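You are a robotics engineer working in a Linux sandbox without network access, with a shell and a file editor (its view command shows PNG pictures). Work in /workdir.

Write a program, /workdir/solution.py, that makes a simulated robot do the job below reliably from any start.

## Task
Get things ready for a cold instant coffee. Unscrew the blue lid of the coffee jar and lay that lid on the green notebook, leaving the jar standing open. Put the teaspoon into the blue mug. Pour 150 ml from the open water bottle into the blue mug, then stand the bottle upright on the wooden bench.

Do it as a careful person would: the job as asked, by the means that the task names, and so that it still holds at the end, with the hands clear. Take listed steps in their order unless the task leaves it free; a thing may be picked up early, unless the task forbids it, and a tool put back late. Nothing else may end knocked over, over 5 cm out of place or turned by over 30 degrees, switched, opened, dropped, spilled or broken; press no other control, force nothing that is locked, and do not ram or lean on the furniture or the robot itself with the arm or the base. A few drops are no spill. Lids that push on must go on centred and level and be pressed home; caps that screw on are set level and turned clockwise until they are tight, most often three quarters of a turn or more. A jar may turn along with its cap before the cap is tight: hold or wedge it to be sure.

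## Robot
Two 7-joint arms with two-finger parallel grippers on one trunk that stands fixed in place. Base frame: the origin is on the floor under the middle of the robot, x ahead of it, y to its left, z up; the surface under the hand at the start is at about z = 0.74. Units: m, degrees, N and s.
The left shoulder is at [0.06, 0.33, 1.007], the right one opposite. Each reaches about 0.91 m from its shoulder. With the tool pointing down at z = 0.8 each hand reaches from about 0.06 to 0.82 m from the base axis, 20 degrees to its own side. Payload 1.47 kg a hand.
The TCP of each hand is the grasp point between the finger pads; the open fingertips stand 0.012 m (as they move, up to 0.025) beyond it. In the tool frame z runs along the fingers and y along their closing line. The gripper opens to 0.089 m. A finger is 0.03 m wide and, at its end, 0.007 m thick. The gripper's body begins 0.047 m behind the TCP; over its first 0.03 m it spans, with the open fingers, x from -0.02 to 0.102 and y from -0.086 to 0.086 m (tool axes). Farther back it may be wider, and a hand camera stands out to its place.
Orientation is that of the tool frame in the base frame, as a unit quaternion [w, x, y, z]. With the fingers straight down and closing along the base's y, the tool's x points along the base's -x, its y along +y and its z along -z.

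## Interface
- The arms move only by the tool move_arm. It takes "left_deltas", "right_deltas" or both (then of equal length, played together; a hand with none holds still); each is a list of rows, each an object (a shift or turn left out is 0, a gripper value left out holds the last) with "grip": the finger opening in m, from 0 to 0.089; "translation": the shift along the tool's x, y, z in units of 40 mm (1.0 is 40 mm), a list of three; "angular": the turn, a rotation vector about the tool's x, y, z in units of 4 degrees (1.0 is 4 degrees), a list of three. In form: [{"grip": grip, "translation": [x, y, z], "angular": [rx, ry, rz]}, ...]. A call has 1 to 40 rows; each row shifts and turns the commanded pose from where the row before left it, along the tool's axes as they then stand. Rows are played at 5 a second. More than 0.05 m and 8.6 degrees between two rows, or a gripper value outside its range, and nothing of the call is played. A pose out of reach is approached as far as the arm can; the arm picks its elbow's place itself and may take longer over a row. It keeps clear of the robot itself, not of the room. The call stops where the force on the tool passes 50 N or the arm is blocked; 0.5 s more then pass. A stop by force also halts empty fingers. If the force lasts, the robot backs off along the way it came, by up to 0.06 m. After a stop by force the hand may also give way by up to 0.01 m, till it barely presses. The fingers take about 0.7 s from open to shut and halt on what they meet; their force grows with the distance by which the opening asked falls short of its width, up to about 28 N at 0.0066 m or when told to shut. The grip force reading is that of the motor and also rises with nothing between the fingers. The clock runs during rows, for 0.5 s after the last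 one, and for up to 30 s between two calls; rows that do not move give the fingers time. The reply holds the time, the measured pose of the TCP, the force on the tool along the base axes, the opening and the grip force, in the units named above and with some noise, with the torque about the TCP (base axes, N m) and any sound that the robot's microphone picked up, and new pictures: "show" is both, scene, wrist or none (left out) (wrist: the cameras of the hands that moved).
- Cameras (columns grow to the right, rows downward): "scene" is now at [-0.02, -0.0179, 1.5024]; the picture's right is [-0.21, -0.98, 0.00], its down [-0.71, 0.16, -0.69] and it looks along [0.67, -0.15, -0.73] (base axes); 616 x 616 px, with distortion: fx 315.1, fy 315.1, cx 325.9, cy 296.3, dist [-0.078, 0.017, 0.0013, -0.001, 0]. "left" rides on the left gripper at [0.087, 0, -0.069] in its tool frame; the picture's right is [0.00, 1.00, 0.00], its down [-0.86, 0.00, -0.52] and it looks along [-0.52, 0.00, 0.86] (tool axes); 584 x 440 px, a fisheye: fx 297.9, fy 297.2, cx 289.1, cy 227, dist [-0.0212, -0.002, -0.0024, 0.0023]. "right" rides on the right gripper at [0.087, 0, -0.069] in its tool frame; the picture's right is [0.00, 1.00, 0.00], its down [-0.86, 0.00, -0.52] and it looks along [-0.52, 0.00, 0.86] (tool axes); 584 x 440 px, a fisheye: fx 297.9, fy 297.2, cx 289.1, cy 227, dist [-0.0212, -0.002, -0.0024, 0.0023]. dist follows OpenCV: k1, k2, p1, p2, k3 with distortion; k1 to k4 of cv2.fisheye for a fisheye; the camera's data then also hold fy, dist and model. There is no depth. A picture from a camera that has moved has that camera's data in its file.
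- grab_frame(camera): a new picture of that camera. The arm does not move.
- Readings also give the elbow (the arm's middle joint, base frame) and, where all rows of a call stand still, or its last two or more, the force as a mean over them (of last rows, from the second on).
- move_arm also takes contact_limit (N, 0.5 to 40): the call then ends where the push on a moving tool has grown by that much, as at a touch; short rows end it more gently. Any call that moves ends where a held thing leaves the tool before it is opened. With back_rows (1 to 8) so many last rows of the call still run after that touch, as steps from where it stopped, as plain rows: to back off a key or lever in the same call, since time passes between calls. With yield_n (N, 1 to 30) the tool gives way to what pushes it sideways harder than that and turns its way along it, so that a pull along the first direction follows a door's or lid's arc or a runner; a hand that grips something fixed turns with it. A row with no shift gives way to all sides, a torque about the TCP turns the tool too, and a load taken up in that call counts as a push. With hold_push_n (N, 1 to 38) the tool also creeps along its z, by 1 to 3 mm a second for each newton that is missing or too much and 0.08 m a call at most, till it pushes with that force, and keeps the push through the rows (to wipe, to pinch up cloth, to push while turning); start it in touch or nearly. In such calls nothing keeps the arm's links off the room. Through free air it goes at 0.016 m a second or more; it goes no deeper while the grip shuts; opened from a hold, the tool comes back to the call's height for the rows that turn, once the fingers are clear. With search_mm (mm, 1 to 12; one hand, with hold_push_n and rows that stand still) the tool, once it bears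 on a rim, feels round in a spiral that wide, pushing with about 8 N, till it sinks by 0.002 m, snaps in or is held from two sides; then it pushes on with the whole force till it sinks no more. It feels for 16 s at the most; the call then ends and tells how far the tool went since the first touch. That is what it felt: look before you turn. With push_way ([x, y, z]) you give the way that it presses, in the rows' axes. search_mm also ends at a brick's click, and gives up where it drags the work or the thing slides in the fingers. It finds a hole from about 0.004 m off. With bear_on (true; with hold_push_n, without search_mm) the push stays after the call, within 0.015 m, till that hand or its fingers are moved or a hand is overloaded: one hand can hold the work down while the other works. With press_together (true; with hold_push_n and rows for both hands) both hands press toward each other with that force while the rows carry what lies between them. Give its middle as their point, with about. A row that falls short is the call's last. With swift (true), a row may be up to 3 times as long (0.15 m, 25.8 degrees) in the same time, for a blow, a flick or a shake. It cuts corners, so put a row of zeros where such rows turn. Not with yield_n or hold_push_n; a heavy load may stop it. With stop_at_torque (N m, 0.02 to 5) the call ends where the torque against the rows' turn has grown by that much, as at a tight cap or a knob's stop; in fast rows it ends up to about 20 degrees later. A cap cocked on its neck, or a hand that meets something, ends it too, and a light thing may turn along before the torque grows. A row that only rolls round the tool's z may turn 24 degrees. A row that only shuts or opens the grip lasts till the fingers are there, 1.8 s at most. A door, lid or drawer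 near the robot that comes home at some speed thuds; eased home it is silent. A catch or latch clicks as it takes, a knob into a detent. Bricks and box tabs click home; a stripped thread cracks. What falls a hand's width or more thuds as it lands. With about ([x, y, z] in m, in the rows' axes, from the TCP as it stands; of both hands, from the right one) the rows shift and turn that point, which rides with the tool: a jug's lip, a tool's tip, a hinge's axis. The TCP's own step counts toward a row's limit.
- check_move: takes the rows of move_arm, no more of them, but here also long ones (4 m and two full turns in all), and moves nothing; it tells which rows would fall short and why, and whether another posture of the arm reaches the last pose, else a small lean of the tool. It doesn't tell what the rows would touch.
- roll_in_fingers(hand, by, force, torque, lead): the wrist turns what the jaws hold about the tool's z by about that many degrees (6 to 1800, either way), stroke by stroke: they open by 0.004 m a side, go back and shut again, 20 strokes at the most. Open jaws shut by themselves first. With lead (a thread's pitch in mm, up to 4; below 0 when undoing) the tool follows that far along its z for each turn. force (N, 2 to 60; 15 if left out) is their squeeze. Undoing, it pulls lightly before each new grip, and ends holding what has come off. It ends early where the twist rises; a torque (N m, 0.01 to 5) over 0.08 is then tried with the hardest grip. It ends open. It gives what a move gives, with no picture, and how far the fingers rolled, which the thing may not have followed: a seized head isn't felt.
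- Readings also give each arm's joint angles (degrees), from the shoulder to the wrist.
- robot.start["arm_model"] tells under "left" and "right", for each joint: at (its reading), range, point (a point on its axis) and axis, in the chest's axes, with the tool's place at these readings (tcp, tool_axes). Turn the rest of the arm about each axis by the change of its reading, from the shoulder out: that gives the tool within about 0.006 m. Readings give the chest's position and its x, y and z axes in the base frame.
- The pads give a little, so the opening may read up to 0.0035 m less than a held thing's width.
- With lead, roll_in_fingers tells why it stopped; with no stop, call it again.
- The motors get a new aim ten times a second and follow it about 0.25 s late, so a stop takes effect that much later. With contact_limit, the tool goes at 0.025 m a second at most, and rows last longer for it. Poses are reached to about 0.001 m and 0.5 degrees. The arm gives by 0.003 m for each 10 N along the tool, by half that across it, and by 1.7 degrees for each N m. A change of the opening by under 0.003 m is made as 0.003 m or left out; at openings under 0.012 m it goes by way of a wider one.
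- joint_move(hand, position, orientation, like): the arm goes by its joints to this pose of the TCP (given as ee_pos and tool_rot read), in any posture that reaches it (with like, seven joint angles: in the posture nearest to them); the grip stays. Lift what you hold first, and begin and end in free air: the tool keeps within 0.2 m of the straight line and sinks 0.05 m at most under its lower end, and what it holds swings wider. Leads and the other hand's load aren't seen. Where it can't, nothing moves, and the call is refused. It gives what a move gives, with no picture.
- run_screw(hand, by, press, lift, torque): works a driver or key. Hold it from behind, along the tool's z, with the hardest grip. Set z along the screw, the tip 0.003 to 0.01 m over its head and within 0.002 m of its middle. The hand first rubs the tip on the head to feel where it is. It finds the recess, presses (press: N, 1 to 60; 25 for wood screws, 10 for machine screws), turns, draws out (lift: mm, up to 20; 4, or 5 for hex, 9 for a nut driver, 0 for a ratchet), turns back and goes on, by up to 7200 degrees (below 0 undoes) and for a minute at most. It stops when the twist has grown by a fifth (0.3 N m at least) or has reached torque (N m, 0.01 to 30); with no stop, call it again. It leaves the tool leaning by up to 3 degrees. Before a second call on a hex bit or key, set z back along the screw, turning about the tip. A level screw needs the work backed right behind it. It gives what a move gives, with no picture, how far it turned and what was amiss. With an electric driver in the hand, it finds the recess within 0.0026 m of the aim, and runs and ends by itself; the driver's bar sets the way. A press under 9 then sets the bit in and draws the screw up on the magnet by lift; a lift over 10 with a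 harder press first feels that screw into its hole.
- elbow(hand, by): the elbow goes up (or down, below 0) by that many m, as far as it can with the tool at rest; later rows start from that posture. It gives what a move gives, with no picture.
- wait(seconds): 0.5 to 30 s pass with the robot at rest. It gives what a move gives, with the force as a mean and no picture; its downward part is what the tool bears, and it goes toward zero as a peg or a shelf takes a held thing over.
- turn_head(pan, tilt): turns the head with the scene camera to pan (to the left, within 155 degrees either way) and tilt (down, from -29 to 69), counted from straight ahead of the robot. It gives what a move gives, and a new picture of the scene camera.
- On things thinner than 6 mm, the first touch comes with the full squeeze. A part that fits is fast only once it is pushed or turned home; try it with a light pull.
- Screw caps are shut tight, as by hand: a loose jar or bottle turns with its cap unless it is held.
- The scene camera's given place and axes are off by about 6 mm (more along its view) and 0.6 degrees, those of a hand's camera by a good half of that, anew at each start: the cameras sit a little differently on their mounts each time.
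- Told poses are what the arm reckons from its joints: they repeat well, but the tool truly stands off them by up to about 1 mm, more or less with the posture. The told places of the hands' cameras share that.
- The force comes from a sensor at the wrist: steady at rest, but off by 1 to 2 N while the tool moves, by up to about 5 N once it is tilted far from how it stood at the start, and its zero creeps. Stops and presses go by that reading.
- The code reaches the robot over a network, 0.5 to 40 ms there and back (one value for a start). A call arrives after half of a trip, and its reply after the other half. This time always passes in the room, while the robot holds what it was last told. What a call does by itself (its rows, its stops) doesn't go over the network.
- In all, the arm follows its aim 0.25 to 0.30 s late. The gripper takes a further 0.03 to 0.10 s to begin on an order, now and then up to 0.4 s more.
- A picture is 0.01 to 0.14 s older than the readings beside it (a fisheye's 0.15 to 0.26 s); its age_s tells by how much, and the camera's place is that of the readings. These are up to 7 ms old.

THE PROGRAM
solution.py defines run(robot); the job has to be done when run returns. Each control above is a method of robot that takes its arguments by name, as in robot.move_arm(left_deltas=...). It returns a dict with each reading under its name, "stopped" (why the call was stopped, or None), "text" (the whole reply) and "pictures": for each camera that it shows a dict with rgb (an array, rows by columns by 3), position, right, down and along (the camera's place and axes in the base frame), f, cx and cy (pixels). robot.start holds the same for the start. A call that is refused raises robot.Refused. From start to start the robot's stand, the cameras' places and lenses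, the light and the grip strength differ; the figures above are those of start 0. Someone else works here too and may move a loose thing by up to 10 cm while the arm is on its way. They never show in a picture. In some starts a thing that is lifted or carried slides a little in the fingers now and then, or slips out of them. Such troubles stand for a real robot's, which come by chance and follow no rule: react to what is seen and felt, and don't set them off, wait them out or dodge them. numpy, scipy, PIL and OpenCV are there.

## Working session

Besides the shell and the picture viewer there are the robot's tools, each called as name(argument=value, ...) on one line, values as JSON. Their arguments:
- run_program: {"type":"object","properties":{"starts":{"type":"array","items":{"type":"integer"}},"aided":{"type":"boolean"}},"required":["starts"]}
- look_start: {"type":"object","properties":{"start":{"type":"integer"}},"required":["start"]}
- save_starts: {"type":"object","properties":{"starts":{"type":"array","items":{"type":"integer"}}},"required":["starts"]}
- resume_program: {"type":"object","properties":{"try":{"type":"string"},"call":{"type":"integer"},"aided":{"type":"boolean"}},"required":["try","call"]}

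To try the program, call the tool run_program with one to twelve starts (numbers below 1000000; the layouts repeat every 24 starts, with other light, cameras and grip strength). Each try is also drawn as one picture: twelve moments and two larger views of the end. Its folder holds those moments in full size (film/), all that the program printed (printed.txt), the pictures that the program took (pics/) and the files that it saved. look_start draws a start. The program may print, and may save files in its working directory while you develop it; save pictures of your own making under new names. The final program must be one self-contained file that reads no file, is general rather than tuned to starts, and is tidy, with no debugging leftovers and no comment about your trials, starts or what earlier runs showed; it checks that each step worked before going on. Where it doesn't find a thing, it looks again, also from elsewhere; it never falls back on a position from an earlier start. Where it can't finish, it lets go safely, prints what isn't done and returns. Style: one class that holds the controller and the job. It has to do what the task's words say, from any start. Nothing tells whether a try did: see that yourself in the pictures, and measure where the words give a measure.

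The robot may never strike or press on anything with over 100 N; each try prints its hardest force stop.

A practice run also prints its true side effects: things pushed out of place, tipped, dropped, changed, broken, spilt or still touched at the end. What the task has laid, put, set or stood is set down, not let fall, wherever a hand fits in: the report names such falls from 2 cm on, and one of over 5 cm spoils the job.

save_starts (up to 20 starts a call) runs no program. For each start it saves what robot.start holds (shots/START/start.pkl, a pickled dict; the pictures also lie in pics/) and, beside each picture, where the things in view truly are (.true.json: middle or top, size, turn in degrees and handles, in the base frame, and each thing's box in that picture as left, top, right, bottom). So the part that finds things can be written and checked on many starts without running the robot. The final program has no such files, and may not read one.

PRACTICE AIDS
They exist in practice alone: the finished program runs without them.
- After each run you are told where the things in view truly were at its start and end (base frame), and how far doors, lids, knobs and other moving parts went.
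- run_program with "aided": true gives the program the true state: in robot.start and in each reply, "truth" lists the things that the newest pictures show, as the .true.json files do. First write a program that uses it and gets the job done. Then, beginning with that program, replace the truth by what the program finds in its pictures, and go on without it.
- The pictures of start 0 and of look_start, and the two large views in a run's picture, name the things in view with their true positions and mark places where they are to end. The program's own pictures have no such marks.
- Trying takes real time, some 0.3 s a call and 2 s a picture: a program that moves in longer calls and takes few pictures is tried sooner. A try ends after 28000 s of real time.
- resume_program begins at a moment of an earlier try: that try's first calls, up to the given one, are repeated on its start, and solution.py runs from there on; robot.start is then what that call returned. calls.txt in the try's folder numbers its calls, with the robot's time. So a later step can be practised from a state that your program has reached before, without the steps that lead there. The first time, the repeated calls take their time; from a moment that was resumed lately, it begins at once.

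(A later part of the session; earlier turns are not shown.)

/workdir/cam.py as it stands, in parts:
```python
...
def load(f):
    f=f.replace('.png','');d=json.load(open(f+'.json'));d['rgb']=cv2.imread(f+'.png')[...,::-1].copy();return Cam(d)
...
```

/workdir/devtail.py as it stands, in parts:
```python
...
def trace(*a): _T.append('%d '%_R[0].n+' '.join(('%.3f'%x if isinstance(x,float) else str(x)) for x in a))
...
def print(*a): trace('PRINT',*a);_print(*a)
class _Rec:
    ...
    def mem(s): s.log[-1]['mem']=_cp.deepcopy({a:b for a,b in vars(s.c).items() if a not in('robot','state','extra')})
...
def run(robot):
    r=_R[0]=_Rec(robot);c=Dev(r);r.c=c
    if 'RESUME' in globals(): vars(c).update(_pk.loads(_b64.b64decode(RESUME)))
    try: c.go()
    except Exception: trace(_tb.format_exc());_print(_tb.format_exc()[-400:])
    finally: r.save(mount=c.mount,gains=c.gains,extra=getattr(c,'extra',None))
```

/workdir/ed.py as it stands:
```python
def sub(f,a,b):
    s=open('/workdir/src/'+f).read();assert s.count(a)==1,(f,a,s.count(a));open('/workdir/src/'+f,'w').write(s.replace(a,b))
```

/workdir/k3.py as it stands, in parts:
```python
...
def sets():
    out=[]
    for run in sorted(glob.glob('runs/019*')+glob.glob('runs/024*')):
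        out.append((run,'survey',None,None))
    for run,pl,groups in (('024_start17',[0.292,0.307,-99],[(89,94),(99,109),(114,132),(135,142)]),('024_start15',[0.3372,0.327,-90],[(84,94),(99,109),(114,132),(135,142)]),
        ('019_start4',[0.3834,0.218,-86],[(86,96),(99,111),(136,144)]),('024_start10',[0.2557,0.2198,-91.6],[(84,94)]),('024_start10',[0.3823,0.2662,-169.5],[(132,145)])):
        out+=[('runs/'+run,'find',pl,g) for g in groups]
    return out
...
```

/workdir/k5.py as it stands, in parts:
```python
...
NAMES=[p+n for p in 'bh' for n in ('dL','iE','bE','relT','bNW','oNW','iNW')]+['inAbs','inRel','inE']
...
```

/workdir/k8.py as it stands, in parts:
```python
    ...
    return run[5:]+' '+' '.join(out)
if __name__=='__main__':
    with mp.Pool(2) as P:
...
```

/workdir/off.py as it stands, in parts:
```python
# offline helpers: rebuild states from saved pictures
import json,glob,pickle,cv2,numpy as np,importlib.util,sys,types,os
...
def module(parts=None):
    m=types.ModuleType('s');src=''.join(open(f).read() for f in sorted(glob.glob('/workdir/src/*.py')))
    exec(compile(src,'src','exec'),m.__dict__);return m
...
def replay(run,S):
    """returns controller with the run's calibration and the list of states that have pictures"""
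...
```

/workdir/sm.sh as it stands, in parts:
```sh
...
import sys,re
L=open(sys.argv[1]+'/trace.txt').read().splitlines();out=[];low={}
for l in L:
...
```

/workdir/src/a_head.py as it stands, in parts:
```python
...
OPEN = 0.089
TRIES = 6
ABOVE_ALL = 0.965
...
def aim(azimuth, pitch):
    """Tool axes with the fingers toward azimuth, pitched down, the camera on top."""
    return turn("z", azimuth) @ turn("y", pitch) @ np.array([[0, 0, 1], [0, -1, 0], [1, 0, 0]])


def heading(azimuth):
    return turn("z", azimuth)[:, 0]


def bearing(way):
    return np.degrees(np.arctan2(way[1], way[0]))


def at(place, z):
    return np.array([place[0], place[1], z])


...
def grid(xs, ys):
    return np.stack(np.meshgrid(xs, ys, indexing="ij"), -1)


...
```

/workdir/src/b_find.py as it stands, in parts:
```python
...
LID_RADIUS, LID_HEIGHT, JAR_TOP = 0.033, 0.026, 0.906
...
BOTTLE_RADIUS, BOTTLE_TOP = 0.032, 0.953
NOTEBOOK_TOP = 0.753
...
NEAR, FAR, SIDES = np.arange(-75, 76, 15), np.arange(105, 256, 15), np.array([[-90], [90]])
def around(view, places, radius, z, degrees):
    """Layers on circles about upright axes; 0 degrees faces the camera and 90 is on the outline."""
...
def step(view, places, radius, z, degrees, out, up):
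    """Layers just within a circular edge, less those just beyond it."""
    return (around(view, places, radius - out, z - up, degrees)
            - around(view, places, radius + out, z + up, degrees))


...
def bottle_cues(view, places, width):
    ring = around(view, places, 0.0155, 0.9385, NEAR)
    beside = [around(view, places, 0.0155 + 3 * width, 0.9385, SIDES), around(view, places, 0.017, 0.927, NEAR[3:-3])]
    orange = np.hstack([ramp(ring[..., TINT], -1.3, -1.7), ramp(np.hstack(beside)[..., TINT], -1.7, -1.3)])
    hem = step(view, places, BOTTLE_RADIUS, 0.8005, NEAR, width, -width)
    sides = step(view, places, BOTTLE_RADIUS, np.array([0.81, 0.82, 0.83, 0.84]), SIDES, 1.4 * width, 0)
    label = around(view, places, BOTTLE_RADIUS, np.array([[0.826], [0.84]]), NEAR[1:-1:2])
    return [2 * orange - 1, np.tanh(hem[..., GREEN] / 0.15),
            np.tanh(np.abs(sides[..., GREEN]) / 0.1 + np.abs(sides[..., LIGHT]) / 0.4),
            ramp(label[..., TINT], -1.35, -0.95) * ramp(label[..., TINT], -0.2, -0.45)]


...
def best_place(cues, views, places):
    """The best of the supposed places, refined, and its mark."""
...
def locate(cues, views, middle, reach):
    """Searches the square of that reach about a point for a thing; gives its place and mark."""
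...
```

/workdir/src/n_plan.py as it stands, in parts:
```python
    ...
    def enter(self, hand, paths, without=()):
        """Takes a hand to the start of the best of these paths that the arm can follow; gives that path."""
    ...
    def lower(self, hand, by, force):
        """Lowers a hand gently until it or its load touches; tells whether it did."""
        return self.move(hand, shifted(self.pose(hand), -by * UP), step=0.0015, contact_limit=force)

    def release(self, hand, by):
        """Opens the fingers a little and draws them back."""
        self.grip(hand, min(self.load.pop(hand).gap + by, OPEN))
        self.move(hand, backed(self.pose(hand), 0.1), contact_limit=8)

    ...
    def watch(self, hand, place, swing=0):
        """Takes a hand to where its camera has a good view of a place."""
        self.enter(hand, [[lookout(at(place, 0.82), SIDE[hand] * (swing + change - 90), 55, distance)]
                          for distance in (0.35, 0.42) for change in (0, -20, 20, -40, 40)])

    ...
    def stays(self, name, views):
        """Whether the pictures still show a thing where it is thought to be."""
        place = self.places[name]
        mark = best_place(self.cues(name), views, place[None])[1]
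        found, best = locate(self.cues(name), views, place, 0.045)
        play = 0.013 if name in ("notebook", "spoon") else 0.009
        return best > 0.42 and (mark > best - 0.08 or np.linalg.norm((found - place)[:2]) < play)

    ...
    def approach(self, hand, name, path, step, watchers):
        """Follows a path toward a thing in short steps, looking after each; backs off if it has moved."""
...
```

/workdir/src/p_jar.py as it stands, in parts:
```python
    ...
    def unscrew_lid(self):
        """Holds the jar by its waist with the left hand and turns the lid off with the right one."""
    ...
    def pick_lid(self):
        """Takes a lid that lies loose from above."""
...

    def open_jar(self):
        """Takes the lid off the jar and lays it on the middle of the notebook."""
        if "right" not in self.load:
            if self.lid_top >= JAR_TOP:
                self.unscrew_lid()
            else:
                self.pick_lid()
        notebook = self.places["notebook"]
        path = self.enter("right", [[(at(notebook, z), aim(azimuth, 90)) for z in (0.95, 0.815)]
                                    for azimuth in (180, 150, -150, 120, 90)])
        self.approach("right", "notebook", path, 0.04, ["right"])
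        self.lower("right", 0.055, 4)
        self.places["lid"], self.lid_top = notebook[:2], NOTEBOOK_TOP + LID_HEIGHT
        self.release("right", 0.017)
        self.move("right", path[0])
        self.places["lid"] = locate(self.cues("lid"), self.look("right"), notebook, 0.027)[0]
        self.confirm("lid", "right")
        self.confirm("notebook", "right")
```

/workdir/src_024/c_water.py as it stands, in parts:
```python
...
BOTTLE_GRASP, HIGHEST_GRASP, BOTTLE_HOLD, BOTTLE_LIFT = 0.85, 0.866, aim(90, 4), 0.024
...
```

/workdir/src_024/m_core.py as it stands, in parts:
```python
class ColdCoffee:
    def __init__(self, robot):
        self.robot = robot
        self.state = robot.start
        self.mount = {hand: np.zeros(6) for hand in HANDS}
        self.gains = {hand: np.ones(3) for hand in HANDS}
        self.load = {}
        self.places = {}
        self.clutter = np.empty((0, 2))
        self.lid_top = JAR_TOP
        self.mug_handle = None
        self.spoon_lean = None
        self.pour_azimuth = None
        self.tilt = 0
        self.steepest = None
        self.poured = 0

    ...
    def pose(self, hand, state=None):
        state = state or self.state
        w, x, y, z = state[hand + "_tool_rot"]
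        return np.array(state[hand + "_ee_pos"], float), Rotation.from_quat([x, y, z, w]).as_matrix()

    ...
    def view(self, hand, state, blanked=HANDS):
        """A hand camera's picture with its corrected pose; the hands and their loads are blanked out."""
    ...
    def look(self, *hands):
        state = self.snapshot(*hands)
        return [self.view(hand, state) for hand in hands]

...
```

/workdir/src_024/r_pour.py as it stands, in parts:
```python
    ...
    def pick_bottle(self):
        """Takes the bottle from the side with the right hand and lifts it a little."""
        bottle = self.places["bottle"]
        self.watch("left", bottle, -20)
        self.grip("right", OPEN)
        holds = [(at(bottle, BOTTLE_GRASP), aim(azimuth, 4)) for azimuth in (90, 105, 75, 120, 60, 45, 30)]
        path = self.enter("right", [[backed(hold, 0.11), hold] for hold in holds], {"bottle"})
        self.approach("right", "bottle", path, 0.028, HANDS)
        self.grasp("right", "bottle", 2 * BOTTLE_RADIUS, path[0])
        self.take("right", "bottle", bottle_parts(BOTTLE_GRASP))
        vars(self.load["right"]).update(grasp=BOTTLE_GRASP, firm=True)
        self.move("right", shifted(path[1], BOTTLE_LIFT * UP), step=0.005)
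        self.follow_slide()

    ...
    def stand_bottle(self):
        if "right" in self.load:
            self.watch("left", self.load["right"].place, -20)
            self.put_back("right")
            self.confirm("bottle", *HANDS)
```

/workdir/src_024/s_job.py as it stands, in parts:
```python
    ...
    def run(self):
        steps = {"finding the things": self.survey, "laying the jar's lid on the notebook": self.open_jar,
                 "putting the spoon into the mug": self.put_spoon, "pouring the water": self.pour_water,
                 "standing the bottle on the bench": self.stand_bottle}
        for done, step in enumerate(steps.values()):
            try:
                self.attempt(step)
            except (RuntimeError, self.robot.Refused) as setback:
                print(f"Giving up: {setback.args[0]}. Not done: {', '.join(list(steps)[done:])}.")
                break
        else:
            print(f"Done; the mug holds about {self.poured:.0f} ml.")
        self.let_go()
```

View /workdir/v/a.png

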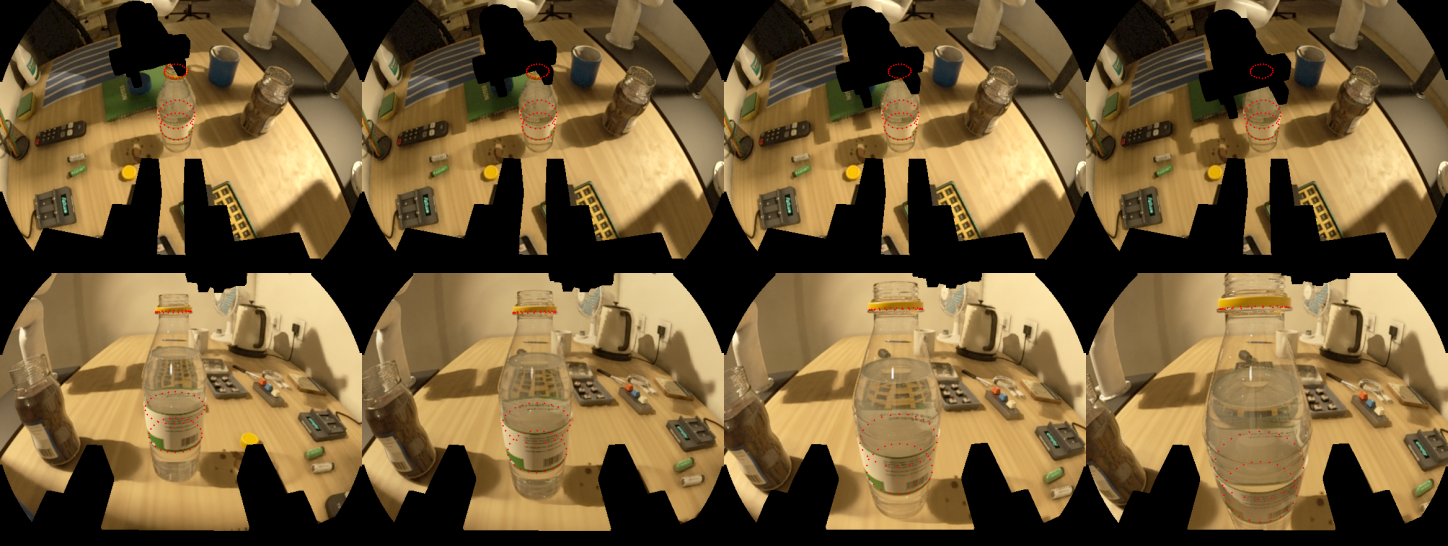

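```bash
cd /workdir; cat > k11.py <<'P'
from off import *
import multiprocessing as mp,re
from functools import partial
np.set_printoptions(precision=2)
S=module();NAMES=sys.argv[1].split(',')
def checks(run):
    c,sts=replay(run,S);by={s['n']:s for s in sts};L=open(run+'/trace.txt').read().splitlines()
    for i,l in enumerate(L):
        w=l.split()
        if len(w)>4 and w[1]=='locate' and w[4]=='0.045' and w[2] in NAMES and int(w[0]) in by:
            n=int(w[0]);mem=c.log[n-1]['mem'];name=w[2]
            if name=='lid' and mem['lid_top']>0.9:name='jar'
            if name not in mem['places']:continue
            c.load=mem['load'];c.lid_top=mem['lid_top'];st=by[n]
            no=i+1<len(L) and 'NO' in L[i+1]
            yield c,name,n,[c.view(h,st) for h in st['pictures']],mem['places'][name],no
def job(run):
    out=[];rng=np.random.default_rng(1)
    for c,name,n,views,pl,no in checks(run):
        cues=c.cues(name);p,m=S.best_place(cues,views,pl[None]);away=[]
        for d in (0.015,0.03,0.06,0.09):
            q=pl.copy();q[:2]+=d*S.heading(rng.uniform(0,360))[:2];away.append(S.best_place(cues,views,q[None])[1])
        kinds=[np.nanmean(np.hstack(k)) for k in zip(*(cues(v,p[None],0.002) for v in views))]
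        out.append((name,run[5:],n,no,m,away,kinds,(p-pl)[:2]*1000))
    return out
if __name__=='__main__':
    with mp.Pool(2) as P:R=sum(P.map(job,sorted(glob.glob('runs/019*')+glob.glob('runs/024*')+glob.glob('runs/026*')+glob.glob('runs/027*')),1),[])
    for name in sorted({r[0] for r in R}):
        A=[r for r in R if r[0]==name];m=np.array([r[4] for r in A]);aw=np.array([r[5] for r in A])
        print(name,len(A),'mark pct',np.percentile(m,[0,2,5,10,50]),'away 50/95/100',np.percentile(aw,50,axis=0),np.percentile(aw,95,axis=0),aw.max(0),'rms',np.sqrt(np.mean([r[7]**2 for r in A],0)))
        for r in sorted(A,key=lambda r:r[4])[:int(sys.argv[2])]:print('   ',r[1],r[2],'NO' if r[3] else '','%.2f'%r[4],np.array(r[6]))
P
time python3 k11.py lid,mug,bottle,spoon,notebook 12 2>/dev/null
```

```text
real	0m40.401s
user	1m13.772s
sys	0m1.397s
```

```bash
cd /workdir; python3 k11.py lid,mug,bottle,spoon,notebook 12 2>&1 | tail -5
```

```text
    return self._map_async(func, iterable, mapstar, chunksize).get()
           ~~~~~~~~~~~~~~~~~~~~~~~~~~~~~~~~~~~~~~~~~~~~~~~~~~~~~~~^^
    raise self._value
ValueError: operands could not be broadcast together with shapes (36,) (1,0) 
```

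```bash
cd /workdir; sed -i "s/            if name not in mem\['places'\]:continue/            if name not in mem['places'] or name=='notebook' and len(mem['places'][name])<3:continue/" k11.py; time python3 k11.py lid,mug,bottle,spoon,notebook 10 2>/dev/null
```

```text
bottle 271 mark pct [0.25 0.41 0.5  0.55 0.69] away 50/95/100 [0.39 0.22 0.12 0.1 ] [0.6  0.31 0.27 0.25] [0.68 0.46 0.36 0.32] rms [1.05 1.46]
    026_start42 135 NO 0.25 [-0.01  0.14  0.88  0.57]
    026_start42 211 NO 0.30 [0.11 0.1  0.92 0.53]
    026_start42 325 NO 0.33 [0.11 0.21 0.91 0.53]
    026_start42 173 NO 0.33 [0.11 0.16 0.9  0.62]
    026_start42 249 NO 0.37 [0.17 0.27 0.89 0.56]
    026_start42 287 NO 0.38 [0.22 0.29 0.9  0.49]
    026_start42 133  0.44 [0.24 0.36 0.88 0.7 ]
    026_start42 247  0.47 [0.27 0.47 0.89 0.67]
    026_start42 209  0.48 [0.27 0.5  0.88 0.69]
    026_start42 323  0.48 [0.29 0.47 0.88 0.67]
jar 130 mark pct [0.82 0.84 0.85 0.86 0.91] away 50/95/100 [0.59 0.4  0.16 0.01] [0.73 0.46 0.27 0.17] [0.75 0.47 0.32 0.21] rms [0.68 0.89]
    026_start20 26  0.82 [0.75 0.98]
    024_start18 34  0.83 [0.75 1.  ]
    024_start6 28  0.84 [0.76 1.  ]
    024_start6 26  0.84 [0.77 1.  ]
    024_start18 32  0.84 [0.77 1.  ]
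    024_start6 34  0.85 [0.77 1.  ]
    024_start12 28  0.85 [0.78 1.  ]
    024_start12 26  0.85 [0.78 1.  ]
    024_start6 32  0.86 [0.79 1.  ]
    024_start18 30  0.86 [0.79 1.  ]
lid 35 mark pct [0.64 0.8  0.89 0.9  0.94] away 50/95/100 [0.51 0.32 0.02 0.16] [0.59 0.38 0.07 0.21] [0.64 0.4  0.1  0.28] rms [1.45 0.8 ]
    024_start16 64 NO 0.64 [0.47 1.  ]
    026_start43 101  0.88 [0.89 0.88]
    024_start16 107  0.89 [0.88 0.91]
    019_start1 64  0.90 [0.85 1.  ]
    024_start10 64  0.90 [0.86 1.  ]
    024_start15 64  0.91 [0.86 1.  ]
    026_start41 65  0.91 [0.87 1.  ]
    019_start4 64  0.92 [0.88 1.  ]
    019_start7 64  0.92 [0.88 1.  ]
    024_start17 64  0.92 [0.89 1.  ]
mug 413 mark pct [0.58 0.64 0.67 0.69 0.84] away 50/95/100 [0.41 0.31 0.24 0.18] [0.55 0.39 0.34 0.27] [0.8  0.5  0.39 0.43] rms [1.55 1.57]
    024_start15 282  0.58 [0.29 0.65 1.   0.99]
    019_start4 234  0.59 [0.44 0.69 0.94 1.  ]
    019_start7 102  0.61 [0.45 0.82 1.   1.  ]
    024_start10 187  0.61 [0.51 0.77 0.98 1.  ]
    019_start4 253  0.62 [0.35 0.75 0.96 1.  ]
    026_start41 103  0.63 [0.47 0.87 1.   1.  ]
    019_start7 143  0.64 [0.37 0.78 0.97 1.  ]
    019_start4 313  0.64 [0.45 0.73 0.81 1.  ]
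    019_start1 121  0.64 [0.42 0.65 0.99 1.  ]
    026_start17 103  0.65 [0.47 0.81 1.   1.  ]
notebook 128 mark pct [0.87 0.97 0.98 0.99 1.  ] away 50/95/100 [0.74 0.55 0.31 0.17] [0.94 0.92 0.79 0.23] [1.   0.93 0.8  0.5 ] rms [3.07 1.61]
    024_start16 53  0.87 [0.85 0.91]
    026_start44 66  0.90 [0.85 1.  ]
    024_start16 55  0.96 [0.96 0.96]
    026_start20 59  0.97 [0.98 0.97]
    024_start16 59  0.97 [0.97 0.98]
    026_start20 66  0.98 [0.97 0.99]
    024_start14 65  0.98 [0.98 0.99]
    024_start14 59  0.98 [0.99 0.98]
    026_start42 66  0.98 [0.98 1.  ]
    024_start16 120  0.99 [0.99 0.98]
spoon 134 mark pct [0.06 0.12 0.48 0.55 0.73] away 50/95/100 [0.48 0.08 0.08 0.13] [0.67 0.4  0.31 0.27] [0.83 0.49 0.43 0.32] rms [3.45 1.86]
    026_start43 140 NO 0.06 [0.06 0.06 0.27]
    024_start17 82 NO 0.10 [0.06 0.26 0.1 ]
    024_start10 82 NO 0.11 [0.04 0.18 0.19]
    019_start4 84 NO 0.13 [0.12 0.25 0.47]
    024_start15 82 NO 0.35 [0.1  0.25 1.11]
    024_start10 169  0.48 [0.7  0.58 0.58]
    026_start43 224  0.48 [0.51 0.63 0.8 ]
    024_start6 84  0.48 [0.89 0.62 0.53]
    024_start18 84  0.49 [0.83 0.74 0.87]
    019_start3 84  0.49 [0.81 0.73 0.57]
real	0m45.438s
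user	1m25.114s
sys	0m1.123s
```

```bash
cd /workdir; python3 - <<'P'
from ed import sub
sub('b_find.py','''    ring = around(view, places, 0.0155, 0.9385, NEAR)
    beside =''','''    play = (-0.0025, 0, 0.0025)
    ring = np.min([around(view, places, 0.0155, 0.9385 + up, NEAR) for up in play], 0)
    beside =''')
sub('b_find.py','''    hem = step(view, places, BOTTLE_RADIUS, 0.8005, NEAR, width, -width)
''','''    hem = np.max([step(view, places, BOTTLE_RADIUS, 0.8005 + up, NEAR, width, -width) for up in play], 0)
''')
P
time python3 k11.py bottle 16 2>/dev/null
```

```text
bottle 271 mark pct [0.56 0.57 0.6  0.63 0.72] away 50/95/100 [0.48 0.3  0.16 0.17] [0.7  0.41 0.35 0.35] [0.75 0.5  0.4  0.44] rms [0.96 1.35]
    019_start2 134  0.56 [0.89 0.33 0.91 0.6 ]
    024_start8 134  0.56 [0.82 0.37 0.88 0.56]
    026_start42 287 NO 0.56 [0.97 0.35 0.89 0.51]
    024_start8 159  0.57 [0.89 0.35 0.88 0.6 ]
    026_start42 135 NO 0.57 [0.89 0.38 0.87 0.54]
    024_start18 134  0.57 [0.89 0.38 0.89 0.55]
    026_start42 249 NO 0.58 [0.97 0.37 0.9  0.53]
    026_start42 211 NO 0.58 [0.92 0.4  0.88 0.52]
    026_start42 173 NO 0.58 [0.94 0.38 0.89 0.55]
    024_start14 134  0.59 [0.95 0.39 0.86 0.59]
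    026_start44 183  0.59 [0.86 0.38 0.81 0.77]
    026_start42 325 NO 0.59 [0.97 0.4  0.88 0.54]
    026_start41 135  0.60 [0.89 0.37 0.91 0.71]
    026_start20 135  0.60 [0.89 0.44 0.88 0.51]
    024_start16 195  0.60 [0.87 0.43 0.89 0.58]
    026_start19 256  0.60 [0.98 0.42 0.88 0.52]
real	0m27.018s
user	0m48.934s
sys	0m0.767s
```

```bash
cd /workdir; grep -v "mug\|bottle" runs/026_start19/trace.txt | awk '$1>=79 && $1<=215' | cut -c1-200; python3 - <<'P'
from off import *
np.set_printoptions(precision=3)
S=module()
for run,ns in (('026_start19',list(range(116,124))+list(range(160,168))+list(range(207,214))),('026_start43',range(177,185))):
  log,ex=pickle.load(open('runs/'+run+'/log.pkl','rb'));c=S.ColdCoffee(types.SimpleNamespace(start=log[0]))
  for n in ns:
    st=log[n]
    if 'left_ee_pos' in st:
        p,R=c.pose('left',st);z=R[:,2];print(n,st['opts'],p,'az%.0f pitch%.0f'%(S.bearing(z),-np.degrees(np.arcsin(z[2]))),st['left_finger_gap'],st['left_grip_force'],st['left_ft_force'],st['time'])
P
```

```text
79 locate spoon 1 0.045 [  0.3247   0.2183 -84.8297] 0.742 [-13.  -0.]
79 stays spoon NO
80 PRINT Trying again: the spoon is not where it was.
97 locate spoon 4 0.150 [  0.3314   0.2211 -89.6974] 0.546 [-6.  2.]
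109 locate spoon 1 0.045 [  0.324    0.2186 -84.6736] 0.765 [-7. -2.]
111 locate spoon 1 0.045 [  0.3352   0.2214 -93.654 ] 0.802 [4. 0.]
113 locate spoon 1 0.045 [  0.3297   0.2179 -89.0299] 0.829 [-2. -3.]
115 locate spoon 1 0.045 [  0.3254   0.2177 -85.6851] 0.737 [-6. -3.]
116 STOP stopped in row 8 (left hand): the force on the tool changed by as much as was asked; the c
116 lower left True [0.3314 0.2275 0.7679]
118 take spoon 0.007
122 STOP stopped in row 11 (left hand): the held thing left the tool; the commanded pose is now the
124 PRINT Trying again: the spoon has slipped out of the fingers.
141 locate spoon 4 0.150 [   0.3404    0.2399 -107.9288] 0.538 [11. 24.]
153 locate spoon 1 0.045 [   0.3449    0.239  -112.0803] 0.788 [ 4. -1.]
155 locate spoon 1 0.045 [   0.3407    0.2413 -109.0246] 0.825 [0. 1.]
157 locate spoon 1 0.045 [   0.3451    0.2386 -112.5029] 0.769 [ 5. -1.]
159 locate spoon 1 0.045 [   0.3337    0.2436 -102.7956] 0.678 [-7.  4.]
160 STOP stopped in row 7 (left hand): the force on the tool changed by as much as was asked; the c
160 lower left True [0.343  0.2461 0.7681]
162 take spoon 0.007
166 STOP stopped in row 11 (left hand): the held thing left the tool; the commanded pose is now the
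168 PRINT Trying again: the spoon has slipped out of the fingers.
185 unwind left [26.1, -31.8, -9.8, 127.0, -5.1, 84.5, -161.9]
188 locate spoon 4 0.150 [   0.3563    0.2628 -121.7092] 0.521 [20. 29.]
200 locate spoon 1 0.045 [   0.3554    0.2615 -121.7021] 0.727 [-1. -1.]
202 locate spoon 1 0.045 [   0.36      0.261  -125.4926] 0.718 [ 4. -2.]
204 locate spoon 1 0.045 [   0.3514    0.2655 -117.9193] 0.736 [-5.  3.]
206 locate spoon 1 0.045 [  0.2572   0.2288 -13.1796] 0.610 [-99. -34.]
207 STOP stopped in row 8 (left hand): the force on the tool changed by as much as was asked; the c
207 lower left True [0.3592 0.2678 0.768 ]
209 take spoon 0.007
116 {'left_deltas': 10, 'contact_limit': 3} [0.331 0.228 0.768] az-89 pitch45 0.0343 0.2 [-0.1, -0.4, 1.0] 254.1
117 {'left_deltas': 1} [0.331 0.228 0.769] az-89 pitch45 0.0343 0.1 [0.0, -0.8, 0.1] 254.9
118 {'left_deltas': 1} [0.331 0.228 0.769] az-89 pitch45 0.0071 28.1 [-0.1, -0.6, 0.0] 256.1
119 {'left_deltas': 1} [0.331 0.227 0.776] az-89 pitch45 0.0071 28.0 [-0.1, -0.7, -0.1] 256.8
121 {'left_deltas': 1, 'contact_limit': 12} [0.331 0.227 0.776] az-89 pitch45 0.0071 27.5 [0.0, -0.8, -0.1] 257.6
122 {'left_deltas': 24} [0.329 0.216 0.831] az-109 pitch83 0.0 20.4 [0.2, -1.2, 0.4] 260.1
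123 {'left_deltas': 1} [0.329 0.216 0.831] az-108 pitch83 0.0326 0.0 [0.0, -0.8, 0.1] 261.1
160 {'left_deltas': 10, 'contact_limit': 3} [0.343 0.246 0.768] az-108 pitch45 0.0326 0.1 [0.2, -0.6, 0.5] 323.4
161 {'left_deltas': 1} [0.343 0.246 0.769] az-107 pitch45 0.0326 0.0 [0.1, -0.6, 0.1] 324.1
162 {'left_deltas': 1} [0.343 0.246 0.769] az-108 pitch45 0.0071 28.4 [0.0, -0.7, 0.2] 325.3
163 {'left_deltas': 1} [0.343 0.246 0.777] az-108 pitch45 0.0071 28.0 [0.0, -0.8, -0.2] 326.1
165 {'left_deltas': 1, 'contact_limit': 12} [0.343 0.246 0.777] az-108 pitch45 0.0071 28.0 [0.2, -0.7, -0.1] 326.9
166 {'left_deltas': 21} [0.336 0.234 0.837] az-109 pitch88 0.0 22.4 [0.0, -1.1, 0.1] 330.1
167 {'left_deltas': 1} [0.336 0.234 0.837] az-109 pitch88 0.0326 0.1 [0.1, -0.9, -0.1] 331.2
207 {'left_deltas': 10, 'contact_limit': 3} [0.359 0.268 0.768] az-122 pitch45 0.0326 0.1 [0.3, -0.5, 1.0] 399.2
208 {'left_deltas': 1} [0.359 0.268 0.769] az-122 pitch45 0.0326 0.1 [0.1, -0.7, 0.2] 400.0
209 {'left_deltas': 1} [0.359 0.268 0.769] az-122 pitch45 0.0071 27.9 [0.2, -0.7, 0.2] 401.1
210 {'left_deltas': 1} [0.359 0.269 0.777] az-122 pitch45 0.0071 27.9 [0.5, -0.8, 0.2] 401.9
212 {'left_deltas': 1, 'contact_limit': 12} [0.359 0.269 0.777] az-122 pitch45 0.0071 27.6 [0.3, -0.6, 0.0] 402.7
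213 {'left_deltas': 20} [0.341 0.254 0.854] az30 pitch46 0.0071 27.8 [0.2, -0.9, -0.2] 407.8
177 {'left_deltas': 10, 'contact_limit': 3} [0.282 0.224 0.769] az-90 pitch45 0.0336 0.1 [0.0, 0.0, -0.6] 341.3
178 {'left_deltas': 1} [0.282 0.224 0.77 ] az-90 pitch45 0.0336 0.0 [-0.1, -0.1, -0.8] 342.1
179 {'left_deltas': 1} [0.282 0.224 0.77 ] az-90 pitch45 0.0072 27.6 [0.0, -0.1, -0.9] 343.2
180 {'left_deltas': 1} [0.282 0.225 0.778] az-90 pitch45 0.0072 27.4 [-0.1, -0.3, -0.8] 343.9
182 {'left_deltas': 1, 'contact_limit': 12} [0.283 0.225 0.778] az-90 pitch45 0.0072 27.5 [0.1, -0.5, -0.8] 344.6
183 {'left_deltas': 24} [0.267 0.206 0.855] az36 pitch57 0.0 23.0 [0.3, 0.0, -0.5] 351.4
184 {'left_deltas': 1} [0.267 0.206 0.855] az36 pitch57 0.0329 0.0 [0.0, -0.1, -0.7] 352.3
```

```bash
cd /workdir; python3 - <<'P'
from ed import sub
sub('n_plan.py','''        return best > 0.42 and (mark > best - 0.08 or np.linalg.norm((found - place)[:2]) < play)''','''        return mark > max(best - 0.08, 0.42) or best > 0.42 and np.linalg.norm((found - place)[:2]) < play''')
sub('a_head.py','TRIES = 6','TRIES = 8')
sub('m_core.py','''        self.places = {}
''','''        self.places = {}
        self.bottle_home = None
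''')
sub('r_pour.py','''        bottle = self.places["bottle"]
        self.watch("left", bottle, -20)
''','''        bottle = self.places["bottle"]
        if self.bottle_home is None:
            self.bottle_home = bottle
        self.watch("left", bottle, -20)
''')
sub('r_pour.py','''            self.watch("left", self.load["right"].place, -20)
''','''            self.load["right"].rest = at(self.bottle_home, self.load["right"].grasp), BOTTLE_HOLD
            self.watch("left", self.bottle_home, -20)
''')
P
cat > k12.py <<'P'
from k11 import *
def job(run):
    out=[]
    for c,name,n,views,pl,no in checks(run):
        cues=c.cues(name);m=S.best_place(cues,views,pl[None])[1];f,b=S.locate(cues,views,pl,0.045);c.places={name:pl}
        d=np.linalg.norm((f-pl)[:2]);play=0.013 if name in('spoon','notebook') else 0.009
        if no or d>play*0.75:out.append('%s %s %d %s m%.2f b%.2f d%.0f %s'%(name,run[5:],n,'NO' if no else '',m,b,d*1000,'ok' if m>max(b-0.08,0.42) or b>0.42 and d<play else 'ALARM'))
    return out
if __name__=='__main__':
    with mp.Pool(2) as P:print('\n'.join(sorted(sum(P.map(job,sorted(glob.glob('runs/019*')+glob.glob('runs/024*')+glob.glob('runs/026*')),1),[]))))
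P
time python3 k12.py lid,mug,bottle,spoon,notebook 2>/dev/null
```

```text
bottle 026_start42 135 NO m0.57 b0.57 d4 ok
bottle 026_start42 173 NO m0.58 b0.58 d4 ok
bottle 026_start42 211 NO m0.58 b0.58 d4 ok
bottle 026_start42 249 NO m0.58 b0.58 d4 ok
bottle 026_start42 287 NO m0.56 b0.56 d3 ok
bottle 026_start42 325 NO m0.59 b0.59 d3 ok
lid 024_start16 64 NO m0.64 b0.95 d17 ALARM
mug 019_start4 313  m0.64 b0.74 d7 ok
spoon 019_start4 84 NO m0.13 b0.59 d102 ALARM
spoon 019_start7 82  m0.82 b0.80 d11 ok
spoon 024_start10 82 NO m0.11 b0.39 d42 ALARM
spoon 024_start14 78  m0.65 b0.77 d12 ok
spoon 024_start14 82  m0.80 b0.76 d12 ok
spoon 024_start15 82 NO m0.35 b0.50 d68 ALARM
spoon 024_start17 82 NO m0.10 b0.40 d47 ALARM
spoon 026_start19 206  m0.55 b0.61 d105 ok
spoon 026_start19 79 NO m0.64 b0.74 d13 ALARM
spoon 026_start42 81  m0.88 b0.88 d11 ok
spoon 026_start42 83  m0.90 b0.88 d11 ok
spoon 026_start42 85  m0.67 b0.80 d11 ok
spoon 026_start43 140 NO m0.06 b0.57 d42 ALARM
spoon 026_start44 79  m0.71 b0.82 d12 ok
spoon 026_start44 81  m0.67 b0.77 d12 ok
spoon 026_start44 83  m0.76 b0.74 d12 ok
real	1m26.749s
user	2m37.343s
sys	0m8.909s
```

```bash
cd /workdir; python3 - <<'P'
from ed import sub
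s=open('src/p_jar.py').read();i=s.index('    def open_jar')
s=s[:i]+'''    def lay_lid(self):
        """Takes the lid, off the jar or from where it lies, and lays it on the middle of the notebook."""
        self.lid_laid = False
        if "right" not in self.load:
            if self.lid_top >= JAR_TOP:
                self.unscrew_lid()
            else:
                self.pick_lid()
        notebook = self.places["notebook"]
        path = self.enter("right", [[(at(notebook, z), aim(azimuth, 90)) for z in (0.95, 0.815)]
                                    for azimuth in (180, 150, -150, 120, 90)])
        self.approach("right", "notebook", path, 0.04, ["right"])
        self.lower("right", 0.055, 4)
        self.places["lid"], self.lid_top, self.lid_laid = notebook[:2], NOTEBOOK_TOP + LID_HEIGHT, True
        self.release("right", 0.017)

    def open_jar(self):
        """Sees to it that the jar's lid lies well within the notebook's cover."""
        if not self.lid_laid or np.linalg.norm(self.places["lid"] - self.places["notebook"][:2]) > 0.038:
            self.lay_lid()
        self.watch("right", self.places["notebook"])
        views = self.look("right")
        if not (self.stays("lid", views) and self.stays("notebook", views)):
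            raise RuntimeError("the lid or the notebook is not where it was", "lid", "notebook")
'''
open('src/p_jar.py','w').write(s)
sub('m_core.py','''        self.lid_top = JAR_TOP
''','''        self.lid_top = JAR_TOP
        self.lid_laid = False
''')
sub('s_job.py','''"standing the bottle on the bench": self.stand_bottle}''','''"standing the bottle on the bench": self.stand_bottle, "a last look at the lid": self.open_jar}''')
sub('n_plan.py','play = 0.013 if','play = 0.015 if')
P
cat > k13.py <<'P'
from off import *
import multiprocessing as mp
S=module()
def job(run):
    c,sts=replay(run,S);views=[c.view(h,s) for s in sts[:4] for h in S.HANDS];p,m=S.locate(S.bottle_cues,views,S.MIDDLE,0.7)
    xy=S.grid(np.arange(0.21,0.78,0.005),np.arange(-0.48,0.5,0.005)).reshape(-1,2);far=xy[np.linalg.norm(xy-p,axis=1)>0.04]
    return '%s %.2f/%.2f'%(((p-[0.54,round(p[1]/0.05)*0.05])*1000).round(1),m,S.best_place(S.bottle_cues,views,far)[1])
with mp.Pool(2) as P:print(*P.map(job,sorted(glob.glob('runs/024*')+glob.glob('runs/026*'))),sep=' | ')
P
python3 k13.py 2>/dev/null; ./mk.sh x0.py
```

```text
[ 1.  -0.9] 0.88/0.41 | [-1.  0.] 0.87/0.45 | [ 1.5 -0.6] 0.86/0.38 | [-0. -1.] 0.88/0.47 | [-0.8  0.2] 0.87/0.46 | [ 1. -0.] 0.88/0.42 | [-0.8  0.7] 0.88/0.45 | [-0.8  0.2] 0.87/0.43 | [0.7 0.6] 0.87/0.43 | [ 0.  -0.1] 0.87/0.36 | [-0.2  0.7] 0.87/0.45 | [-0.  1.] 0.87/0.49 | [-0.1  0.1] 0.86/0.48 | [-0.7  0.8] 0.87/0.39 | [0.1 0. ] 0.87/0.37 | [-0.2  0. ] 0.90/0.44 | [0.7 0.8] 0.87/0.48 | [0.7 0.1] 0.87/0.41 | [0.7 0. ] 0.88/0.44 | [-0.1 -0. ] 0.86/0.41
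```

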